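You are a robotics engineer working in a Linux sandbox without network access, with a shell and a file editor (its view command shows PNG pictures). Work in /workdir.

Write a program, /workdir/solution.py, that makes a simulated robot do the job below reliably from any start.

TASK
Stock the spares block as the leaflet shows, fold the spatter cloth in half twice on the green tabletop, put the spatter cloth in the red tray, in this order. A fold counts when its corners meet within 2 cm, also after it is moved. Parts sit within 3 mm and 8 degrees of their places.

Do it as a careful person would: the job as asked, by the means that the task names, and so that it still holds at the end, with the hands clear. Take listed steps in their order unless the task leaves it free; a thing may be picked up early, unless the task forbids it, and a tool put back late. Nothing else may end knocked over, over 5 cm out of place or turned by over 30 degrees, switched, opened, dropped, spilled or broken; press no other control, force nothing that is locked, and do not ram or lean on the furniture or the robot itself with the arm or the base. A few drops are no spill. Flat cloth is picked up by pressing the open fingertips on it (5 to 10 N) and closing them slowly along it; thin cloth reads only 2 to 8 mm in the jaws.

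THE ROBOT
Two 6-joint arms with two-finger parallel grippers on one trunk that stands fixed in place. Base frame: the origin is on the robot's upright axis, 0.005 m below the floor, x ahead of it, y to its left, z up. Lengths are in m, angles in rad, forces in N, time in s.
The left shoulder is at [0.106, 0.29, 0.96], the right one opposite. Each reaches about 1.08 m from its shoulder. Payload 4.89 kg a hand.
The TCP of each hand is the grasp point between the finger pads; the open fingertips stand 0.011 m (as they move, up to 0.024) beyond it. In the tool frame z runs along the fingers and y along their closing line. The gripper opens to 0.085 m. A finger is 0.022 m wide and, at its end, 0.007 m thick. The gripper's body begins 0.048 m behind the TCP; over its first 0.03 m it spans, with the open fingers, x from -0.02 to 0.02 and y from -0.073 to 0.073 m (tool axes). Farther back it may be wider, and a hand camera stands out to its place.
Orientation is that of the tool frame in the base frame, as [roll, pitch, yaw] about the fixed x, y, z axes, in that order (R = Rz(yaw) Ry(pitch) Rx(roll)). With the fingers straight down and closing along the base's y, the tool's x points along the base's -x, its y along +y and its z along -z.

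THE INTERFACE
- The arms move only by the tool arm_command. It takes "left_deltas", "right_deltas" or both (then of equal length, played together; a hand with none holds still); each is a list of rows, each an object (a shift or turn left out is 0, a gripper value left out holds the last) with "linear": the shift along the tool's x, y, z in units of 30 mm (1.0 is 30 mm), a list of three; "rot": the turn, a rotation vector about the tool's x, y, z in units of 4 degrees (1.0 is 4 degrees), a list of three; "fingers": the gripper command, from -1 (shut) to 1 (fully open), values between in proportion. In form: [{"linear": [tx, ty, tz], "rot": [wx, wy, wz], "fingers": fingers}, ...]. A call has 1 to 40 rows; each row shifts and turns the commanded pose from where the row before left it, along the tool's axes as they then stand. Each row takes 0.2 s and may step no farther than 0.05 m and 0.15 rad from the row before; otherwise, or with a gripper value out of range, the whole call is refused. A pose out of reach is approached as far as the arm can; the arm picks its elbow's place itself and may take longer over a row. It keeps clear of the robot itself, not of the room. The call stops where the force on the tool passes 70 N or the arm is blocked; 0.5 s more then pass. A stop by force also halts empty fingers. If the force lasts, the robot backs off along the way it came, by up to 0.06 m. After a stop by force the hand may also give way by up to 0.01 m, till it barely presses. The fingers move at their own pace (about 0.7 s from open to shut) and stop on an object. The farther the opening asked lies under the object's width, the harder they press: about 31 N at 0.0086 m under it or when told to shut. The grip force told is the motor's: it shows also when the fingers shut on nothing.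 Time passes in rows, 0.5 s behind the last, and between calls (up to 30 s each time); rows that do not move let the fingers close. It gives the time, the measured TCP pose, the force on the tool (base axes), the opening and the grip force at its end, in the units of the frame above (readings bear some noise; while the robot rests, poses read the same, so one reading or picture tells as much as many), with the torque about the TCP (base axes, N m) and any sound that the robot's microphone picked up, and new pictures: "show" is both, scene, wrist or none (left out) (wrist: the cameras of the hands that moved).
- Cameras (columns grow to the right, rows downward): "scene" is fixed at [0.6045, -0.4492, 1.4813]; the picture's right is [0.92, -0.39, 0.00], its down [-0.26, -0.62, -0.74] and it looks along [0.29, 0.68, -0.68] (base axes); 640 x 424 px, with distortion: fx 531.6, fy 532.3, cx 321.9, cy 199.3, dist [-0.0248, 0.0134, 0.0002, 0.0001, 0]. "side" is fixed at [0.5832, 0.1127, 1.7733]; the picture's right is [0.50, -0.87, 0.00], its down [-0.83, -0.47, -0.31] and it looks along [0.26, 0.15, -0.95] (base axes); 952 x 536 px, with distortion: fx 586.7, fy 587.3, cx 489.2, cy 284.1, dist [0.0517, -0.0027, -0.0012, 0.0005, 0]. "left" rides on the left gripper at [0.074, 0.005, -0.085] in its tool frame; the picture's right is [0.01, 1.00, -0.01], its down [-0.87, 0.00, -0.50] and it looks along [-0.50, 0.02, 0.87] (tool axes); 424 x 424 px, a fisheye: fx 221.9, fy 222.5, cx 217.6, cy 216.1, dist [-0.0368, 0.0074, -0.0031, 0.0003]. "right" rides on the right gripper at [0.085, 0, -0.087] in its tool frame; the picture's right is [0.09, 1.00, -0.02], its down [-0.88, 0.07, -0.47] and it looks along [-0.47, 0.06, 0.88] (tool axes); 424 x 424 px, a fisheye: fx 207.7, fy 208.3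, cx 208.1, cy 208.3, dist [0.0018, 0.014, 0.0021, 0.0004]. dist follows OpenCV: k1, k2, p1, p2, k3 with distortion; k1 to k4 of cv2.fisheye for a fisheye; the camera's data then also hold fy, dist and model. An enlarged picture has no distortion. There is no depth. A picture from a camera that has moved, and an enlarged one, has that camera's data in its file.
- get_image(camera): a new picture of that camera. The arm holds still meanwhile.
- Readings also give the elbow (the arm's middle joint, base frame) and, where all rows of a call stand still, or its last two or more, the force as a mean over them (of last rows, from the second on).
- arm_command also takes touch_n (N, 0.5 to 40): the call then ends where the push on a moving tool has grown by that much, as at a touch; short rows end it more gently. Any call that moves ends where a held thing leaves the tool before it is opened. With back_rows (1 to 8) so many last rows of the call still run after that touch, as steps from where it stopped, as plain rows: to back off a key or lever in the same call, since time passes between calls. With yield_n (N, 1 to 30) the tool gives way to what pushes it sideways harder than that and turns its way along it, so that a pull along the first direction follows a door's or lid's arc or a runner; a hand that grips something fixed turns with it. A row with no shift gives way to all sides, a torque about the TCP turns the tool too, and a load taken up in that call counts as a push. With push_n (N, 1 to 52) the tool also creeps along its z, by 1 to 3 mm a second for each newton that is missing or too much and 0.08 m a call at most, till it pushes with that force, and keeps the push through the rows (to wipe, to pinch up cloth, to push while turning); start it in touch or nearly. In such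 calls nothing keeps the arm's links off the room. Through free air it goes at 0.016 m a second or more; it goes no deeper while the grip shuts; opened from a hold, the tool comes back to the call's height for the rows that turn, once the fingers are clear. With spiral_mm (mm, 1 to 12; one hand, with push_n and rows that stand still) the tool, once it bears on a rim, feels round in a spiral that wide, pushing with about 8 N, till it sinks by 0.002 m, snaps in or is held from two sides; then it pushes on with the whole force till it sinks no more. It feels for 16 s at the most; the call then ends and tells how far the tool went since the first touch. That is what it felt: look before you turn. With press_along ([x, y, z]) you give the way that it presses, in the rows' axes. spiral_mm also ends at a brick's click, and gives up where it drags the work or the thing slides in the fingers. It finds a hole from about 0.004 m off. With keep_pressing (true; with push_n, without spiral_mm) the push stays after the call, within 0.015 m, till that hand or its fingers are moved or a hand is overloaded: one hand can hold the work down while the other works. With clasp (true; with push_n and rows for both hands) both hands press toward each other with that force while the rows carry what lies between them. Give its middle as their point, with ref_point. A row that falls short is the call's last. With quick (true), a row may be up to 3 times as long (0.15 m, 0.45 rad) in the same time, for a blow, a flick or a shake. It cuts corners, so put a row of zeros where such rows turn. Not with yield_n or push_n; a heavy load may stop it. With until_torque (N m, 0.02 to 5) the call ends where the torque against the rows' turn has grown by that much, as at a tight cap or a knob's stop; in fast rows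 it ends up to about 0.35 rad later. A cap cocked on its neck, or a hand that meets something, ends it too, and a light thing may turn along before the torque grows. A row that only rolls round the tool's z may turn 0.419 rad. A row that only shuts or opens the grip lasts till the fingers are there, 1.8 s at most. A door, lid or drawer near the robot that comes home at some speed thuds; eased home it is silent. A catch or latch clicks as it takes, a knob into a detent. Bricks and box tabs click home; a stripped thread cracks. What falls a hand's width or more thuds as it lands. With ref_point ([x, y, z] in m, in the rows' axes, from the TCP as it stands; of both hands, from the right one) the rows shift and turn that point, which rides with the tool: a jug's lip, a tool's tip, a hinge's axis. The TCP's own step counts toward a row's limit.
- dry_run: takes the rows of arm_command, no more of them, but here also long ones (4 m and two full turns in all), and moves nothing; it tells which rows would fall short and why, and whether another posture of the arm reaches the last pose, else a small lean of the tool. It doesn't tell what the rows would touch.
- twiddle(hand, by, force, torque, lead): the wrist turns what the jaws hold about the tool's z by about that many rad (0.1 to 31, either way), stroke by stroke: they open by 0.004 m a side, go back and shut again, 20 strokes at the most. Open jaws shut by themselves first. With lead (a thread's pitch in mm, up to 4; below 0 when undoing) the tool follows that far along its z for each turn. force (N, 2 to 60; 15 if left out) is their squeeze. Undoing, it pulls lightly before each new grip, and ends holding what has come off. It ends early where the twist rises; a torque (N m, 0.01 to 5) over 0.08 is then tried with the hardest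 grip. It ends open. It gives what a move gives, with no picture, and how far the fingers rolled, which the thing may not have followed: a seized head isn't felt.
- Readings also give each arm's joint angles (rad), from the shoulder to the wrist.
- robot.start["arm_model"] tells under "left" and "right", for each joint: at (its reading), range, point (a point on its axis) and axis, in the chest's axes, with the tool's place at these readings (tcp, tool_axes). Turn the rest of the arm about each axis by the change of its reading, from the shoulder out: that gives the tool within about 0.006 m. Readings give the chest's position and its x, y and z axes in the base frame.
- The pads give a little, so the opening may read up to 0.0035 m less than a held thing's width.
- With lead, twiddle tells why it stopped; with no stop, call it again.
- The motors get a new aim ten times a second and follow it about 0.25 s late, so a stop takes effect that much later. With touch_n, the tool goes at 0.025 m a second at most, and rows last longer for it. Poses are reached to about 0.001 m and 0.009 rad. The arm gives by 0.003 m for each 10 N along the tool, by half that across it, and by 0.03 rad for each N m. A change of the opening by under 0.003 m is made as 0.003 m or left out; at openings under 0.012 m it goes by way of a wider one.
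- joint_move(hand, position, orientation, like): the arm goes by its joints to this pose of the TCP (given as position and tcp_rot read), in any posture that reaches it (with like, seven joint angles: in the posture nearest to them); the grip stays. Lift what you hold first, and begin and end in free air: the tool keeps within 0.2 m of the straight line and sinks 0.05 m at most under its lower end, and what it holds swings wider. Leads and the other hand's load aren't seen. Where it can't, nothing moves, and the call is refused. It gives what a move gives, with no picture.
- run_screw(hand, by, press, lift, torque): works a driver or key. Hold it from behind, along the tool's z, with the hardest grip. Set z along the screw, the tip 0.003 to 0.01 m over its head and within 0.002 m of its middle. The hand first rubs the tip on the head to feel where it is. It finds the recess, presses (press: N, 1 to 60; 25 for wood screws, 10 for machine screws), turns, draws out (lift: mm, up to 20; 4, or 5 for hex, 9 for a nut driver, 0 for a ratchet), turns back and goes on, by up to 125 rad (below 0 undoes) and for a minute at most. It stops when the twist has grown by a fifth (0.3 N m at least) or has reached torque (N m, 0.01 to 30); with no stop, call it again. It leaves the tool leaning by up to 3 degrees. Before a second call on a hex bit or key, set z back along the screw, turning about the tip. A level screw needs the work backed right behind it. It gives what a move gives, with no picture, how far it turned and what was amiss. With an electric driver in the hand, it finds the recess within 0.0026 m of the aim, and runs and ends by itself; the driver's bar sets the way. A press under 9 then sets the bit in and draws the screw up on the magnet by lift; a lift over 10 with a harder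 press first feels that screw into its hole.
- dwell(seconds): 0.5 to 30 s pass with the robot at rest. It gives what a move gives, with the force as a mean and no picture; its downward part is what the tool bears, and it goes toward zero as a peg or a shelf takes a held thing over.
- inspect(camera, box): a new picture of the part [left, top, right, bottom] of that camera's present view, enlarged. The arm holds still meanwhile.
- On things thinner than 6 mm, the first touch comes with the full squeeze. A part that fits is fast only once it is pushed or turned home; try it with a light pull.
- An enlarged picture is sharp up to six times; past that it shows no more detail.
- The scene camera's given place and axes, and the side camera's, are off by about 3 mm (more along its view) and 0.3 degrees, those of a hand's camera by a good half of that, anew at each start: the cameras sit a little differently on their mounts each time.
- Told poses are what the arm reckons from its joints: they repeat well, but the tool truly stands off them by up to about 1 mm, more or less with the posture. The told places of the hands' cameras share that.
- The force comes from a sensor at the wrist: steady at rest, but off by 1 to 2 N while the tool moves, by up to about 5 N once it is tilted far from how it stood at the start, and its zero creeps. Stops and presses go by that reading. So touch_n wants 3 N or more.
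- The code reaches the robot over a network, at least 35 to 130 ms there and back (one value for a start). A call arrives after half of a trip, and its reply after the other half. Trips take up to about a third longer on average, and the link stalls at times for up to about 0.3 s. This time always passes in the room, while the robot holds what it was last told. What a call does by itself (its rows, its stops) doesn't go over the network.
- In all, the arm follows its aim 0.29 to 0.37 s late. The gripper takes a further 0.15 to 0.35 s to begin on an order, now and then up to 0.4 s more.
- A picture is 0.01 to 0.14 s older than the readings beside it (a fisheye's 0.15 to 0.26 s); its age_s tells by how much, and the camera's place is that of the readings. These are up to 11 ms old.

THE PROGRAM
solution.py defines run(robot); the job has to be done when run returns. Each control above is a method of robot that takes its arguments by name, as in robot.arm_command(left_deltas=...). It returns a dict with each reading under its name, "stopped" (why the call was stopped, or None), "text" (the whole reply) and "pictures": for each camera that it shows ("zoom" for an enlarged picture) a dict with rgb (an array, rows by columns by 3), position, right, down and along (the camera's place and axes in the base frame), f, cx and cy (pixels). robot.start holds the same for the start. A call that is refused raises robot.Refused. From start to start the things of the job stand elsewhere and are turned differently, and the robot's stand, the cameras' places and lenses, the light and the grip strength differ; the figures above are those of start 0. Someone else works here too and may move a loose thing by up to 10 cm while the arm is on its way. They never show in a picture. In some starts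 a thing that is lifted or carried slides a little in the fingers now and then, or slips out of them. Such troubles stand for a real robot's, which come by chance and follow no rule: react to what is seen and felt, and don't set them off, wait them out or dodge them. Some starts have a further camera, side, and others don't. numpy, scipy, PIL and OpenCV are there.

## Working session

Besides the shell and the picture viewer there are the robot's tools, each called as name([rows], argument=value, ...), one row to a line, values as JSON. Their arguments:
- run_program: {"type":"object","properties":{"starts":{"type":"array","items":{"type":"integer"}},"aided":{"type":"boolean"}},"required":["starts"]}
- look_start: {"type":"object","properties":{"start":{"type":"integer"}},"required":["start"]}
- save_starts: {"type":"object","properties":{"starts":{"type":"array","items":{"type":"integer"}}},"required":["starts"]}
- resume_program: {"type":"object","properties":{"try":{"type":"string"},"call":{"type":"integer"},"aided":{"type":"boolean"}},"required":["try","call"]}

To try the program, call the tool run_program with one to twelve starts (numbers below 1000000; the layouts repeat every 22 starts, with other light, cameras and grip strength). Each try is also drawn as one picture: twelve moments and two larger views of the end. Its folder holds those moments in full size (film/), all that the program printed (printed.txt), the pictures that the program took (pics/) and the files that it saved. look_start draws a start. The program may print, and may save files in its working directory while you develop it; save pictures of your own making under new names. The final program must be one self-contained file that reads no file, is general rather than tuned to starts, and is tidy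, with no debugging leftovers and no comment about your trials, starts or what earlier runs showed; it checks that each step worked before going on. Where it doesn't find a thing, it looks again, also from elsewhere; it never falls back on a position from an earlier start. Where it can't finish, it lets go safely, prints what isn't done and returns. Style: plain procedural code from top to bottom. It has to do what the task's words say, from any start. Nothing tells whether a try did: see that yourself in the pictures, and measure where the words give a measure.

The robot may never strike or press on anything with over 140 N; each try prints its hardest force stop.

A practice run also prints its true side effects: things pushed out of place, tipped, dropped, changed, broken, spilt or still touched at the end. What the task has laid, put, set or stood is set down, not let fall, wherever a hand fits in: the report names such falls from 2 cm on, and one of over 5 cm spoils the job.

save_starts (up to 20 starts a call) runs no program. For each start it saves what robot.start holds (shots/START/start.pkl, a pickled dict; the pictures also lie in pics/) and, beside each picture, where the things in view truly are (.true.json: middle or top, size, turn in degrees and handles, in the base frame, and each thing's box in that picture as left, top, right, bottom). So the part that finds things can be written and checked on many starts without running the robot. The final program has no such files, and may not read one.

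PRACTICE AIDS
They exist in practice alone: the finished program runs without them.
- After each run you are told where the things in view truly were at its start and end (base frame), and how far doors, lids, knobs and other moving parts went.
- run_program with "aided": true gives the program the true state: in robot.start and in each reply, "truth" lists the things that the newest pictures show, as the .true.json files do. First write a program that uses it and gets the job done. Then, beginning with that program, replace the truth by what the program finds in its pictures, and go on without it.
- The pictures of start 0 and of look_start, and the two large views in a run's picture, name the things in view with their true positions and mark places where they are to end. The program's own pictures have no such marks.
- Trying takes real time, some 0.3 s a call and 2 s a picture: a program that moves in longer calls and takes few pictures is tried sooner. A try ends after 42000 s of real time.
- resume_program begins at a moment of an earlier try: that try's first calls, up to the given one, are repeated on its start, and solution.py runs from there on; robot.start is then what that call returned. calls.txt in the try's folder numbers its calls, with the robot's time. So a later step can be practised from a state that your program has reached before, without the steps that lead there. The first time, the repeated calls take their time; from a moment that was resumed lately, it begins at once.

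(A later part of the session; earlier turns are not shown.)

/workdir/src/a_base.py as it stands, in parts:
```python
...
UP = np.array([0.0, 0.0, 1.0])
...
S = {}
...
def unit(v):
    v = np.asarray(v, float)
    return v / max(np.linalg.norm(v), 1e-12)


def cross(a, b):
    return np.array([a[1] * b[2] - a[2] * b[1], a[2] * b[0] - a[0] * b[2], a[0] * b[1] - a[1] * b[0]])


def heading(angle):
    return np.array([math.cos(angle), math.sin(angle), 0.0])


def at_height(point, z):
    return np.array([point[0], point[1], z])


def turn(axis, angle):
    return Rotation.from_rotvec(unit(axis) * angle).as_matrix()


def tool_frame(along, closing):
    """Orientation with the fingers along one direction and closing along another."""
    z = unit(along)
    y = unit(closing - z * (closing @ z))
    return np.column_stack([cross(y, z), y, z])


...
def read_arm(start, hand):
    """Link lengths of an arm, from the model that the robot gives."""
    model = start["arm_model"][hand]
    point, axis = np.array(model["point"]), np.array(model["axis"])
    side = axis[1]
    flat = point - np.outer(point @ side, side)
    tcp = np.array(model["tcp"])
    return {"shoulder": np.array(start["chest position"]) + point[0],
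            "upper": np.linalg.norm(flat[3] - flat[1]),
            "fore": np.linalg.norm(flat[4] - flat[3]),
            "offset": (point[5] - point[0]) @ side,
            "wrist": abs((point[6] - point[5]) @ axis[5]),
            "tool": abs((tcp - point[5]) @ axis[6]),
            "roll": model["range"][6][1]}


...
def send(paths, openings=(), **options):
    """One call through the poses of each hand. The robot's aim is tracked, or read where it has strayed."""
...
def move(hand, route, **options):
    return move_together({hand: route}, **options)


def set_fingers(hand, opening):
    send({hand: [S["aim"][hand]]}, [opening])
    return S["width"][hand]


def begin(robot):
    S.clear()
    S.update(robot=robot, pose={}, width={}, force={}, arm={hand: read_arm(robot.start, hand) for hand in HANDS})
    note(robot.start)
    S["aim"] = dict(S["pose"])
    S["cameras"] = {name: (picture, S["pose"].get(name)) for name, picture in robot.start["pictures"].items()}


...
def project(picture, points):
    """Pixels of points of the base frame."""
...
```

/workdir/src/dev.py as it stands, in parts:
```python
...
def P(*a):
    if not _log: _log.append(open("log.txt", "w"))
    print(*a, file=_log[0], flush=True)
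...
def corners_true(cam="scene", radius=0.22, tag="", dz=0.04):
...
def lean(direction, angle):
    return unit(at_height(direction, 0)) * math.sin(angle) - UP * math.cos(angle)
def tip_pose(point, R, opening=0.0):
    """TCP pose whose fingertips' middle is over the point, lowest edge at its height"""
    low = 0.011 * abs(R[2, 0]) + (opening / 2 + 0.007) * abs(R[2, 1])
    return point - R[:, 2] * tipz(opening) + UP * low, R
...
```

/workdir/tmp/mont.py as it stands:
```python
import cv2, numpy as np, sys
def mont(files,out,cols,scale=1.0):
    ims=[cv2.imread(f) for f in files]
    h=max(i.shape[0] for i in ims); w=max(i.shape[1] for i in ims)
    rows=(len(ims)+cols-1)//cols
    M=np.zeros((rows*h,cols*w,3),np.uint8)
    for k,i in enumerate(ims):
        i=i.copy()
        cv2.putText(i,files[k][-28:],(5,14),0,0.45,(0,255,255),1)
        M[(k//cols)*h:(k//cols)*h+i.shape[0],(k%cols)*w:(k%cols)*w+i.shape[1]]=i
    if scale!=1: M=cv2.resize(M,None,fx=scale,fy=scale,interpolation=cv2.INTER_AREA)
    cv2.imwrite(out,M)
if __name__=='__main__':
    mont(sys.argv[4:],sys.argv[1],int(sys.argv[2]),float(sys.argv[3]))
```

resume_program(try="013_start16", call=19, aided=true)

```text
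start 16: the program ran to its end; ended at 85 s after 20 calls; force stops 0; side effects: none; picture: runs/014_start16/film.png
truly, at the start (base frame, m): spares block middle [0.74, 0.445, 0.756], turned -80.0 degrees; gas nozzle middle [0.694, 0.599, 0.759], turned 132.0 degrees; contact tip middle [0.632, 0.348, 0.739], turned 108.0 degrees; gas nozzle middle [0.637, 0.388, 0.759], turned 160.0 degrees; contact tip middle [0.678, 0.291, 0.739], turned 105.0 degrees; gas nozzle middle [0.612, 0.255, 0.759], turned -161.0 degrees; contact tip middle [0.818, 0.295, 0.739], turned 73.0 degrees; gas nozzle middle [0.644, 0.514, 0.759], turned -138.0 degrees; contact tip middle [0.746, 0.287, 0.739], turned 85.0 degrees; spatter cloth middle [0.855, 0.124, 0.735], its own corners [[0.706, 0.261, 0.734], [0.711, -0.018, 0.735], [1.004, 0.003, 0.734], [0.996, 0.247, 0.734]], 97% lying open; green tabletop top [0.922, -0.259, 0.733], turned -91.0 degrees; red tray top [0.927, 0.425, 0.737], turned -87.0 degrees; spacer sleeve middle [0.461, 0.858, 0.75], turned 49.0 degrees; flanged bronze bush middle [0.568, 0.892, 0.747], turned 41.0 degrees; flanged bronze bush middle [0.485, 0.906, 0.747], turned -49.0 degrees
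truly, at the end (base frame, m): spares block middle [0.74, 0.445, 0.756], turned -80.0 degrees; gas nozzle middle [0.694, 0.599, 0.759], turned 132.0 degrees; contact tip middle [0.632, 0.348, 0.739], turned 108.0 degrees; gas nozzle middle [0.637, 0.388, 0.759], turned 160.0 degrees; contact tip middle [0.678, 0.291, 0.739], turned 105.0 degrees; gas nozzle middle [0.612, 0.255, 0.759], turned -161.0 degrees; contact tip middle [0.818, 0.295, 0.739], turned 73.0 degrees; gas nozzle middle [0.644, 0.514, 0.759], turned -138.0 degrees; contact tip middle [0.746, 0.287, 0.739], turned 85.0 degrees; spatter cloth middle [0.653, 0.134, 0.746], its own corners [[0.6, 0.088, 0.755], [0.622, 0.064, 0.74], [0.626, 0.151, 0.734], [0.694, 0.035, 0.734]], 27% lying open; green tabletop top [0.922, -0.259, 0.733], turned -91.0 degrees; red tray top [0.927, 0.425, 0.737], turned -87.0 degrees; blue work t-shirt middle [0.739, -0.287, 0.756], its own corners (two of the hem, then the upper outer ends) [[0.815, -0.09, 0.735], [0.737, -0.229, 0.735], [0.854, -0.322, 0.746], [0.816, -0.162, 0.749]], the middle of its top edge [0.752, -0.449, 0.774], 23% lying open; red tray middle [0.927, 0.425, 0.75], turned -87.0 degrees
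```

```bash
cd /workdir; sed -i 's/^VAR = 1/VAR = 0/' solution.py
```

```text
(no output)
```

resume_program(try="013_start16", call=19, aided=true)

```text
start 16: the program ran to its end; ended at 91 s after 20 calls; force stops 0; side effects: none; picture: runs/015_start16/film.png
truly, at the start (base frame, m): spares block middle [0.74, 0.445, 0.756], turned -80.0 degrees; gas nozzle middle [0.694, 0.599, 0.759], turned 132.0 degrees; contact tip middle [0.632, 0.348, 0.739], turned 108.0 degrees; gas nozzle middle [0.637, 0.388, 0.759], turned 160.0 degrees; contact tip middle [0.678, 0.291, 0.739], turned 105.0 degrees; gas nozzle middle [0.612, 0.255, 0.759], turned -161.0 degrees; contact tip middle [0.818, 0.295, 0.739], turned 73.0 degrees; gas nozzle middle [0.644, 0.514, 0.759], turned -138.0 degrees; contact tip middle [0.746, 0.287, 0.739], turned 85.0 degrees; spatter cloth middle [0.855, 0.124, 0.735], its own corners [[0.706, 0.261, 0.734], [0.711, -0.018, 0.735], [1.004, 0.003, 0.734], [0.996, 0.247, 0.734]], 97% lying open; green tabletop top [0.922, -0.259, 0.733], turned -91.0 degrees; red tray top [0.927, 0.425, 0.737], turned -87.0 degrees; spacer sleeve middle [0.461, 0.858, 0.75], turned 49.0 degrees; flanged bronze bush middle [0.568, 0.892, 0.747], turned 41.0 degrees; flanged bronze bush middle [0.485, 0.906, 0.747], turned -49.0 degrees
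truly, at the end (base frame, m): spares block middle [0.74, 0.445, 0.756], turned -80.0 degrees; gas nozzle middle [0.694, 0.599, 0.759], turned 132.0 degrees; contact tip middle [0.632, 0.348, 0.739], turned 108.0 degrees; gas nozzle middle [0.637, 0.388, 0.759], turned 160.0 degrees; contact tip middle [0.678, 0.291, 0.739], turned 105.0 degrees; gas nozzle middle [0.612, 0.255, 0.759], turned -161.0 degrees; contact tip middle [0.818, 0.295, 0.739], turned 73.0 degrees; gas nozzle middle [0.644, 0.514, 0.759], turned -138.0 degrees; contact tip middle [0.746, 0.287, 0.739], turned 85.0 degrees; spatter cloth middle [0.67, 0.124, 0.748], its own corners [[0.661, 0.092, 0.749], [0.6, 0.106, 0.761], [0.702, 0.082, 0.734], [0.632, 0.059, 0.747]], 20% lying open; green tabletop top [0.922, -0.259, 0.733], turned -91.0 degrees; red tray top [0.927, 0.425, 0.737], turned -87.0 degrees; blue work t-shirt middle [0.739, -0.287, 0.756], its own corners (two of the hem, then the upper outer ends) [[0.815, -0.09, 0.735], [0.737, -0.229, 0.735], [0.854, -0.322, 0.746], [0.816, -0.162, 0.749]], the middle of its top edge [0.752, -0.449, 0.774], 23% lying open; red tray middle [0.927, 0.425, 0.75], turned -87.0 degrees
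```

```bash
cd /workdir; for k in 2 1; do d=$(./last $k); echo $d; cat $d/log.txt | cut -c1-230; done; python3 tmp/mont.py tmp/m.png 5 0.55 $(for k in 2 1; do ls $(./last $k)/pics/*zoom.png | sed -n '3p;4p;6p;7p;8p'; done)
```

```text
/workdir/runs/014_start16
start [[.629, .242, .738], [.619, .004, .741], [.626, -.017, .739], [.634, .252, .735]] 0.754 0.5 | outline [[.626, -.017], [.759, -.023], [.771, .249], [.634, .252]]
pinched 0.0035 [ 0.0012 -0.0204  0.0051] [0.2 2.2 7.9] 0.0029 None 58.0
pinched [[.66, .237, .757], [.62, .001, .741], [.627, -.018, .74], [.635, .237, .735]] 0.757 0.47 | outline [[.627, -.018], [.76, -.026], [.755, .234], [.635, .237]]
up [[.643, .089, 1.037], [.653, .068, .799], [.702, .029, .734], [.681, .118, .839]] 1.037 0.13 | outline [[.767, -.015], [.776, .007], [.681, .118], [.631, .056]]
None 0.0024 [0.6 0.  0.6]
hang [[.563, .052, 1.028], [.555, .069, .803], [.628, .145, .734], [.556, .063, .837]] 1.037 0.13 | outline [[.591, .045], [.669, .167], [.625, .19], [.538, .128]]
None 0.0024 [ 0.3 -0.1  0.3]
touch [[.652, .052, .918], [.607, .072, .734], [.628, .152, .737], [.616, .046, .746]] 0.927 0.2 | outline [[.685, .046], [.679, .187], [.581, .203], [.592, .07]]
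None 0.0024 [-0.3 -0.2  0.9]
half [[.743, .05, .848], [.615, .07, .734], [.628, .15, .737], [.675, .014, .734]] 0.857 0.32 | outline [[.778, .044], [.773, .131], [.594, .202], [.585, .1]]
None 0.0024 [0.5 0.  1.5]
down [[.605, .096, .754], [.623, .062, .736], [.626, .151, .734], [.699, .04, .734]] 0.771 0.24 | outline [[.607, .072], [.699, .04], [.688, .208], [.578, .197]]
None [0.8 0.  0.7] [0.6122 0.1516 0.763 ]
end [[.6, .088, .755], [.622, .064, .74], [.626, .151, .734], [.694, .035, .734]] 0.77 0.27 | outline [[.585, .088], [.694, .035], [.699, .205], [.578, .198]]
/workdir/runs/015_start16
start [[.629, .242, .738], [.619, .004, .741], [.626, -.017, .739], [.634, .252, .735]] 0.754 0.5 | outline [[.626, -.017], [.759, -.023], [.771, .249], [.634, .252]]
pinched 0.0035 [0.0009 0.0006 0.0053] [ 0.4 -0.9  7.5] 0.0029 None 64.0
pinched [[.658, .265, .736], [.619, .005, .742], [.625, -.016, .738], [.644, .257, .735]] 0.757 0.49 | outline [[.625, -.016], [.759, -.022], [.755, .254], [.644, .257]]
up [[.665, .1, .974], [.673, .085, .806], [.724, .036, .734], [.63, .08, .837]] 1.041 0.14 | outline [[.696, .004], [.77, .072], [.718, .125], [.63, .08]]
None 0.0029 [ 0.7 -1.2  0.5]
hang [[.57, .093, .97], [.572, .108, .798], [.703, .072, .734], [.565, .078, .827]] 1.034 0.16 | outline [[.703, .072], [.685, .115], [.597, .17], [.566, .073]]
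None 0.0029 [ 0.5 -0.4  0.8]
touch [[.666, .085, .858], [.584, .122, .735], [.701, .081, .734], [.613, .073, .736]] 0.924 0.17 | outline [[.703, .055], [.709, .125], [.625, .193], [.595, .092]]
None 0.0029 [ 1.  -0.3  1.3]
half [[.75, .077, .795], [.604, .107, .762], [.702, .082, .734], [.636, .059, .747]] 0.854 0.24 | outline [[.783, .057], [.795, .114], [.617, .186], [.636, .059]]
None 0.0029 [ 0.3 -0.8  3.4]
down [[.675, .105, .75], [.605, .107, .762], [.702, .082, .734], [.636, .062, .761]] 0.775 0.18 | outline [[.608, .087], [.74, .09], [.725, .165], [.601, .171]]
None [ 0.7 -0.3  1.8] [0.642  0.1221 0.7667]
end [[.661, .092, .749], [.6, .106, .761], [.702, .082, .734], [.632, .059, .747]] 0.774 0.2 | outline [[.632, .059], [.74, .08], [.727, .165], [.599, .17]]
```

View /workdir/tmp/m.png

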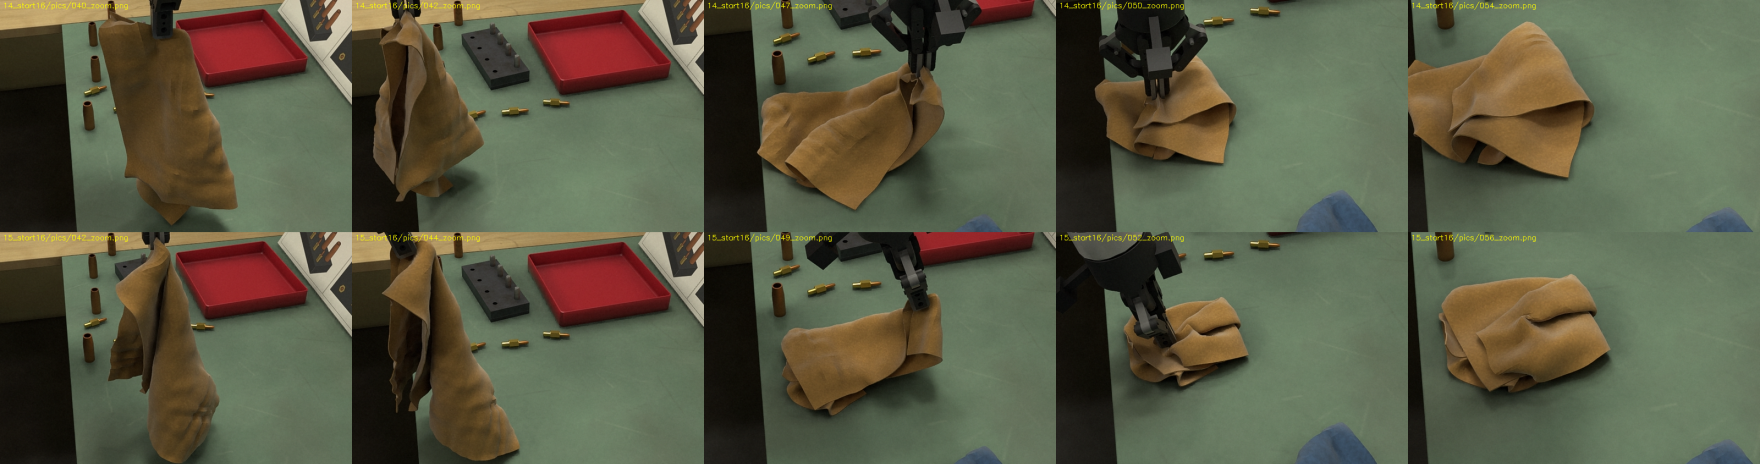

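```bash
cd /workdir
cat > src/x9.py <<'E'
FORCE = 4
def run(robot):
    begin(robot)
    zt = 0.733
    n = heading(math.radians(-1)); front = n @ [0.922, -0.259, 0] - 0.345
    S["cc"] = np.array([0.7, 0.1, zt])
    D = tool_frame(-UP, np.array([0, 1.0, 0]))
    move("left", [(np.array([0.45, 0.45, 1.0]), D)])
    corners_true(tag="start")
    O = S["outline"]; O[:, 2] = zt
    O = O[np.argsort(O[:, 1])]
    b, a = O[:2].mean(0), O[2:].mean(0)
    d = unit(a - b); e = cross(UP, d)     # d: from the held edge into the body
    h = "right"
    R = tool_frame(-UP, e)
    p = tip_pose(b + d * 0.05, R, 0.07)[0]
    move(h, [(p + UP * 0.1, R), (p + UP * 0.016, R)], opening=0.07)
    move(h, [(p - UP * 0.006, R)], step=0.003, touch_n=4)
    send({h: [S["aim"][h]] * 4}, push_n=FORCE)
    p = S["aim"][h][0]
    P(p, S["force"][h])
    c = at_height((a + b) / 2, p[2])
    total = math.atan2(n[1], n[0]) - math.atan2(d[1], d[0])
    c1 = c + n * (front + 0.16 - n @ c)
    pose = lambda t: (at_height(c + (c1 - c) * t + turn(UP, total * t) @ (p - c), S["aim"][h][0][2]), turn(UP, total * t) @ R)
    for lo, hi in ((0, 0.33), (0.33, 1)):
        r = move(h, [pose(t) for t in np.linspace(lo, hi, 13)[1:]], push_n=FORCE)
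        P(r["stopped"], S["force"][h], S["pose"][h][0])
        corners_true(dz=0, radius=0.2)
    q, R = S["aim"][h]
    r = move(h, [(q + n * (front + 0.02 - n @ q), R)], step=0.006, push_n=FORCE)
    P(r["stopped"], S["force"][h], S["pose"][h][0])
    move(h, [(S["aim"][h][0] + UP * 0.05, R), (S["aim"][h][0] + UP * 0.18 + n * 0.15, R)], show="wrist")
    move(h, [(np.array([0.45, -0.2, 1.0]), D)])
    corners_true(dz=0, radius=0.2)
E
cat src/a_base.py src/dev.py src/x9.py > solution.py
```

```text
(no output)
```

resume_program(try="013_start16", call=19, aided=true)

```text
start 16: the program ran to its end; ended at 72 s after 14 calls; force stops 0; side effects: none; picture: runs/016_start16/film.png
truly, at the start (base frame, m): spares block middle [0.74, 0.445, 0.756], turned -80.0 degrees; gas nozzle middle [0.694, 0.599, 0.759], turned 132.0 degrees; contact tip middle [0.632, 0.348, 0.739], turned 108.0 degrees; gas nozzle middle [0.637, 0.388, 0.759], turned 160.0 degrees; contact tip middle [0.678, 0.291, 0.739], turned 105.0 degrees; gas nozzle middle [0.612, 0.255, 0.759], turned -161.0 degrees; contact tip middle [0.818, 0.295, 0.739], turned 73.0 degrees; gas nozzle middle [0.644, 0.514, 0.759], turned -138.0 degrees; contact tip middle [0.746, 0.287, 0.739], turned 85.0 degrees; spatter cloth middle [0.855, 0.124, 0.735], its own corners [[0.706, 0.261, 0.734], [0.711, -0.018, 0.735], [1.004, 0.003, 0.734], [0.996, 0.247, 0.734]], 97% lying open; green tabletop top [0.922, -0.259, 0.733], turned -91.0 degrees; red tray top [0.927, 0.425, 0.737], turned -87.0 degrees; spacer sleeve middle [0.461, 0.858, 0.75], turned 49.0 degrees; flanged bronze bush middle [0.568, 0.892, 0.747], turned 41.0 degrees; flanged bronze bush middle [0.485, 0.906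, 0.747], turned -49.0 degrees
truly, at the end (base frame, m): spares block middle [0.74, 0.445, 0.756], turned -80.0 degrees; gas nozzle middle [0.694, 0.599, 0.759], turned 132.0 degrees; contact tip middle [0.632, 0.348, 0.739], turned 108.0 degrees; gas nozzle middle [0.637, 0.388, 0.759], turned 160.0 degrees; contact tip middle [0.678, 0.291, 0.739], turned 105.0 degrees; gas nozzle middle [0.612, 0.255, 0.759], turned -161.0 degrees; contact tip middle [0.818, 0.295, 0.739], turned 73.0 degrees; gas nozzle middle [0.644, 0.514, 0.759], turned -138.0 degrees; contact tip middle [0.746, 0.287, 0.739], turned 85.0 degrees; spatter cloth middle [0.667, 0.15, 0.741], its own corners [[0.721, 0.263, 0.738], [0.575, 0.191, 0.742], [0.556, 0.184, 0.736], [0.727, 0.264, 0.734]], 43% lying open; green tabletop top [0.922, -0.259, 0.733], turned -91.0 degrees; red tray top [0.927, 0.425, 0.737], turned -87.0 degrees; blue work t-shirt middle [0.739, -0.287, 0.756], its own corners (two of the hem, then the upper outer ends) [[0.815, -0.09, 0.735], [0.737, -0.229, 0.735], [0.854, -0.322, 0.746], [0.816, -0.162, 0.749]], the middle of its top edge [0.752, -0.449, 0.774], 23% lying open
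```

```bash
cd /workdir; d=$(./last); echo $d; cat $d/log.txt | cut -c1-230;  python3 tmp/mont.py tmp/m.png 4 0.6 $(ls $d/pics/*zoom.png | tail -3) $(ls $d/pics/*right.png | tail -1)
```

```text
/workdir/runs/016_start16
start [[.629, .242, .738], [.619, .004, .741], [.626, -.017, .739], [.634, .252, .735]] 0.754 0.5 | outline [[.626, -.017], [.759, -.023], [.771, .249], [.634, .252]]
[0.6935 0.0297 0.7521] [-0.3  0.   3.6]
None [ 0.9 -0.9  4.7] [0.6684 0.0424 0.7518]
 [[.648, .245, .738], [.59, .055, .742], [.587, .034, .74], [.654, .252, .735]] 0.767 0.46 | outline [[.704, -.033], [.791, .229], [.654, .252], [.587, .034]]
None [-0.5 -1.3  2.9] [0.6583 0.1166 0.7521]
 [[.689, .263, .738], [.629, .19, .742], [.609, .181, .741], [.696, .268, .734]] 0.793 0.37 | outline [[.645, .047], [.819, .202], [.696, .268], [.609, .055]]
None [1.9 0.2 3.6] [0.6051 0.1176 0.7518]
 [[.721, .263, .738], [.575, .191, .742], [.556, .184, .736], [.727, .264, .734]] 0.782 0.43 | outline [[.56, .048], [.811, .151], [.727, .264], [.556, .184]]
```

View /workdir/tmp/m.png

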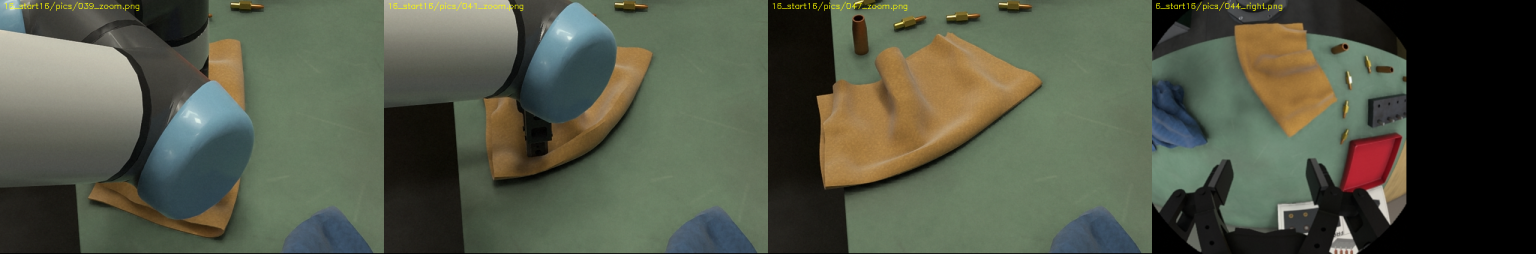

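```bash
cd /workdir && tail -2 runs/016_start16/calls.txt
cat > src/x10.py <<'E'
def run(robot):
    begin(robot)
    zt = 0.733
    n = heading(math.radians(-1)); front = n @ [0.922, -0.259, 0] - 0.345
    e = cross(UP, n)
    S["cc"] = np.array([0.68, 0.1, zt])
    corners_true(tag="start")
    O = S["outline"]; O[:, 2] = zt
    b = O[np.argsort(O[:, 0])][:2].mean(0)
    b += n * (front - n @ b)
    h = "left"
    D = tool_frame(-UP, np.array([0, 1.0, 0]))
    move("right", [(np.array([0.35, -0.5, 1.0]), D)])
    def pose(x, z, tilt):
        R = tool_frame(lean(n, tilt), -lean(n, tilt + math.pi / 2))
        return b + n * x + UP * z - R[:, 2] * 0.024, R
    def go(pts, tag, **k):
        r = move(h, [pose(*p) for p in pts], **k)
        P(r["stopped"], S["width"][h], S["force"][h], r[h + "_joint angles"])
        return corners_true(tag=tag, dz=pts[-1][1] / 2, radius=0.2)
    go([(-0.06, 0.06, 1.1), (-0.04, 0.015, 1.1), (-0.004, 0.002, 1.1)], "at", opening=0.06, show="wrist")
    P(set_fingers(h, 0))
    go([(0.0, 0.04, 1.1), (0.08, 0.16, 0.5), (0.08, 0.28, 0.1), (0.02, 0.28, 0.0)], "hang", step=0.02, show="wrist")
    go([(0.02, 0.26, -0.2), (0.06, 0.22, -0.2), (0.1, 0.185, -0.1)], "touch", step=0.012)
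    C1 = go([(0.18, 0.115, 0.1)], "half", step=0.012, show="wrist")
    O = S["outline"]; O = O[np.argsort(O[:, 0])][:2]
    b = at_height(O.mean(0), zt)
    go([(0.09, 0.10, 0.4), (0.05, 0.07, 0.7), (0.028, 0.035, 0.85), (0.022, 0.013, 0.9)], "down", step=0.012, show="wrist")
    p, R = S["aim"][h]
    up = lean(n, 0.9 + math.pi / 2)
    send({h: [(p + up * o, R) for o in (0.002, 0.005, 0.008, 0.008)]}, [0.018])
    move(h, [(p + up * 0.008 - n * 0.04, R), (p - n * 0.06 + UP * 0.1, R)], step=0.01)
    move(h, [pose(0.07, 0.2, 0)], show="wrist")
    C2 = corners_true(tag="end", radius=0.15, dz=0)
E
cat src/a_base.py src/dev.py src/x10.py > solution.py
```

```text
32 71.4 s arm_command
33 71.5 s inspect
```

resume_program(try="016_start16", call=32, aided=true)

```text
start 16: the program ran to its end; ended at 104 s after 18 calls; force stops 0; side effects: none; picture: runs/017_start16/film.png
truly, at the start (base frame, m): spares block middle [0.74, 0.445, 0.756], turned -80.0 degrees; gas nozzle middle [0.694, 0.599, 0.759], turned 132.0 degrees; contact tip middle [0.632, 0.348, 0.739], turned 108.0 degrees; gas nozzle middle [0.637, 0.388, 0.759], turned 160.0 degrees; contact tip middle [0.678, 0.291, 0.739], turned 105.0 degrees; gas nozzle middle [0.612, 0.255, 0.759], turned -161.0 degrees; contact tip middle [0.818, 0.295, 0.739], turned 73.0 degrees; gas nozzle middle [0.644, 0.514, 0.759], turned -138.0 degrees; contact tip middle [0.746, 0.287, 0.739], turned 85.0 degrees; spatter cloth middle [0.855, 0.124, 0.735], its own corners [[0.706, 0.261, 0.734], [0.711, -0.018, 0.735], [1.004, 0.003, 0.734], [0.996, 0.247, 0.734]], 97% lying open; green tabletop top [0.922, -0.259, 0.733], turned -91.0 degrees; red tray top [0.927, 0.425, 0.737],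 turned -87.0 degrees; spacer sleeve middle [0.461, 0.858, 0.75], turned 49.0 degrees; flanged bronze bush middle [0.568, 0.892, 0.747], turned 41.0 degrees; flanged bronze bush middle [0.485, 0.906, 0.747], turned -49.0 degrees
truly, at the end (base frame, m): spares block middle [0.74, 0.445, 0.756], turned -80.0 degrees; gas nozzle middle [0.694, 0.599, 0.759], turned 132.0 degrees; contact tip middle [0.632, 0.348, 0.739], turned 108.0 degrees; gas nozzle middle [0.637, 0.388, 0.759], turned 160.0 degrees; contact tip middle [0.678, 0.291, 0.739], turned 105.0 degrees; gas nozzle middle [0.612, 0.255, 0.759], turned -161.0 degrees; contact tip middle [0.818, 0.295, 0.739], turned 73.0 degrees; gas nozzle middle [0.644, 0.514, 0.759], turned -138.0 degrees; contact tip middle [0.746, 0.287, 0.739], turned 85.0 degrees; spatter cloth middle [0.67, 0.117, 0.738], its own corners [[0.619, 0.192, 0.734], [0.632, 0.196, 0.745], [0.61, 0.189, 0.741], [0.611, 0.184, 0.736]], 26% lying open; green tabletop top [0.922, -0.259, 0.733], turned -91.0 degrees; red tray top [0.927, 0.425, 0.737], turned -87.0 degrees; red tray middle [0.927, 0.425, 0.75], turned -87.0 degrees
```

```bash
cd /workdir; d=$(./last); echo $d; cat $d/log.txt | cut -c1-230;  python3 tmp/mont.py tmp/m.png 5 0.55 $(ls $d/pics/*zoom.png | tail -6) $(ls $d/pics/*left.png | tail -4)
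```

```text
/workdir/runs/017_start16
start [[.721, .263, .738], [.575, .191, .742], [.556, .184, .736], [.727, .264, .734]] 0.782 0.43 | outline [[.56, .048], [.811, .151], [.727, .264], [.556, .184]]
None 0.0601 [ 1.5 -2.   1.1] [0.485, 1.084, 0.0, 2.149, 4.285, 1.984, 1.794]
at [[.721, .263, .738], [.575, .191, .742], [.556, .184, .736], [.727, .264, .734]] 0.782 0.43 | outline [[.56, .048], [.811, .151], [.727, .264], [.556, .184]]
0.0029
None 0.0024 [ 0.5 -0.5  0. ] [0.295, 0.302, 0.0, 1.497, 1.799, 1.573, 1.847]
hang [[.584, .181, .758], [.574, .181, 1.013], [.579, .179, 1.031], [.577, .17, .761]] 1.034 0.06 | outline [[.569, .07], [.601, .046], [.589, .185], [.569, .18]]
None 0.0024 [0.4 0.  0.1] [0.253, 0.585, 0.0, 1.304, 1.787, 1.55, 1.805]
touch [[.62, .192, .734], [.695, .188, .921], [.697, .181, .938], [.611, .185, .735]] 0.941 0.18 | outline [[.69, .045], [.709, .181], [.611, .185], [.597, .047]]
None 0.0024 [ 0.2 -0.9  0.8] [0.243, 0.723, 0.0, 1.316, 2.136, 1.592, 1.796]
half [[.62, .192, .734], [.747, .184, .844], [.748, .181, .866], [.611, .184, .735]] 0.871 0.31 | outline [[.775, .044], [.772, .175], [.62, .192], [.598, .047]]
None 0.0024 [ 2.1 -1.7  1.5] [0.394, 0.899, 0.0, 2.11, 3.873, 1.862, 1.813]
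down [[.62, .192, .734], [.629, .193, .744], [.612, .188, .75], [.611, .184, .735]] 0.759 0.26 | outline [[.727, .035], [.751, .176], [.612, .188], [.598, .046]]
end [[.619, .192, .734], [.632, .196, .745], [.61, .189, .741], [.611, .184, .736]] 0.756 0.26 | outline [[.729, .035], [.752, .176], [.61, .189], [.598, .046]]
```

View /workdir/tmp/m.png

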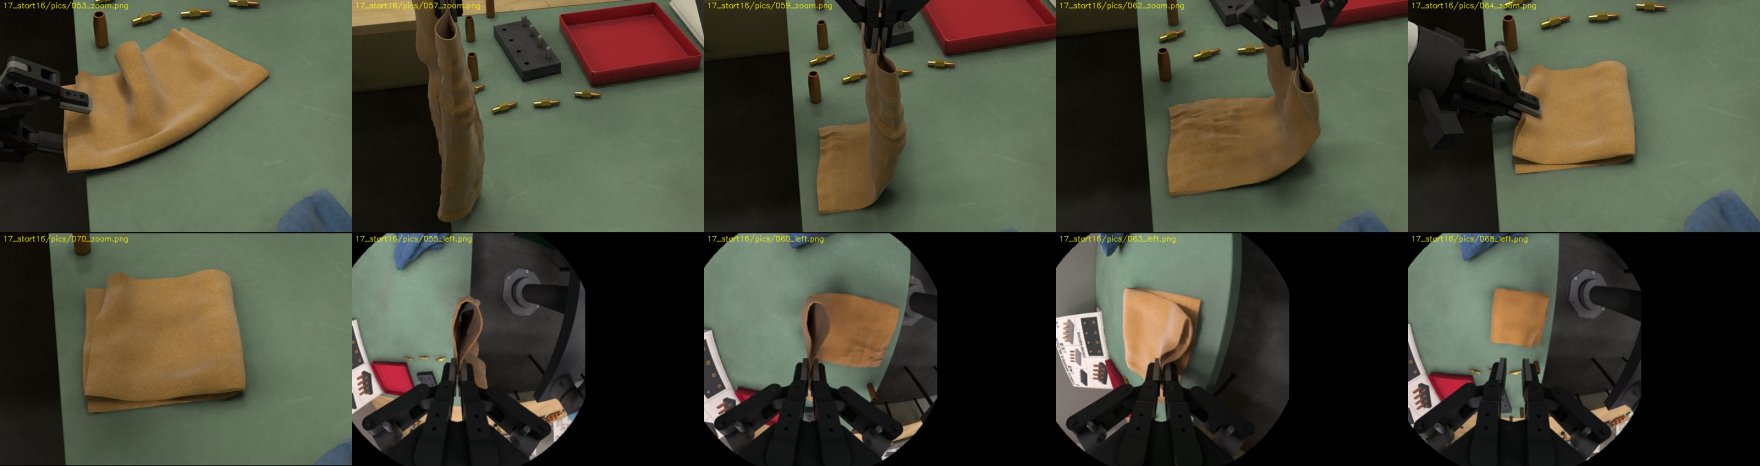

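```bash
cd /workdir
cat > tmp/tri.py <<'E'
import sys; sys.path.insert(0,'/workdir/src')
from a_base import *
import json
def load(f):
    p=json.load(open(f.replace('.png','.json'))); p={k:(np.array(v) if isinstance(v,list) else v) for k,v in p.items()}
    p['rgb']=cv2.imread(f)[:,:,::-1].copy(); return p
def ortho(p,c,u,v,w,h,res):
    a,b=np.meshgrid((np.arange(w)-(w-1)/2)*res,(np.arange(h)-(h-1)/2)*res)
    px=project(p,c+a[...,None]*u+b[...,None]*v).astype(np.float32)
    return cv2.remap(p['rgb'],px[...,0],px[...,1],cv2.INTER_CUBIC)
if __name__=='__main__':
    np.set_printoptions(precision=4,suppress=True)
    d='/workdir/runs/005_start0/pics/'
    obs={'008':[(131,268),(196,266),(261,265),(325,263),(133,342),(198,341),(262,339),(327,338),(92,238),(361,231),(341,353),(122,359)],
     '011':[(256,173),(259,262),(262,332),(265,387),(174,163),(190,266),(202,343),(211,402),(285,115),(284,408),(199,415),(146,130)],
     '014':[(204,388),(203,332),(201,263),(199,172),(258,401),(263,341),(270,263),(279,159),(186,411),(166,114),(307,126),(273,414)]}
    P={k:load(d+k+'_zoom.png') for k in obs}
    c=np.array([0.782,0.428,0.745]); u=heading(math.radians(-89)); v=cross(UP,u)
    for i in range(12):
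        r=least_squares(lambda x:np.concatenate([project(P[k],x)-obs[k][i] for k in obs]),c)
        q=r.x-c; print(i,np.array([q@u,q@v,q[2]])*1000,np.abs(r.fun).max().round(1))
    p=load('/workdir/runs/004_start0/pics/006_zoom.png')
    u=heading(math.radians(72-90)); im=ortho(p,np.array([0.712,0.316,0.751]),u,cross(u,UP),800,300,0.0001)
    p=load('/workdir/runs/004_start0/pics/007_zoom.png'); c=np.array([0.701,0.361,0.77]); u=unit(cross(c-p['position'],UP))
    im=np.vstack([im,np.clip(ortho(p,c,UP,u,800,300,0.0001)*1.8,0,255).astype(np.uint8)]).copy()
    for x in range(0,800,50): im[::6,x]=255
    for y in range(0,600,50): im[y,::6]=255
    cv2.imwrite('/workdir/tmp/m.png',im[:,:,::-1])
E
python3 tmp/tri.py
```

```text
0 [ 64.9075 -20.0804   7.8972] 6.1
1 [ 21.7813 -20.5746   2.3722] 5.9
2 [-22.5987 -20.4514   5.8662] 6.4
3 [-70.7092 -22.3365  -8.0537] 5.3
4 [64.7853 24.0442 31.0567] 7.0
5 [20.2368 23.5579 35.0315] 7.4
6 [-22.9967  23.8528  31.5753] 6.5
7 [-70.5448  25.1924  20.1771] 5.5
8 [ 90.8539 -38.5295  -2.2435] 6.5
9 [-91.8513 -40.0097  -3.8555] 4.7
10 [-99.4916  44.9822 -20.59  ] 5.0
11 [92.7175 44.0107 -9.2395] 6.2
```

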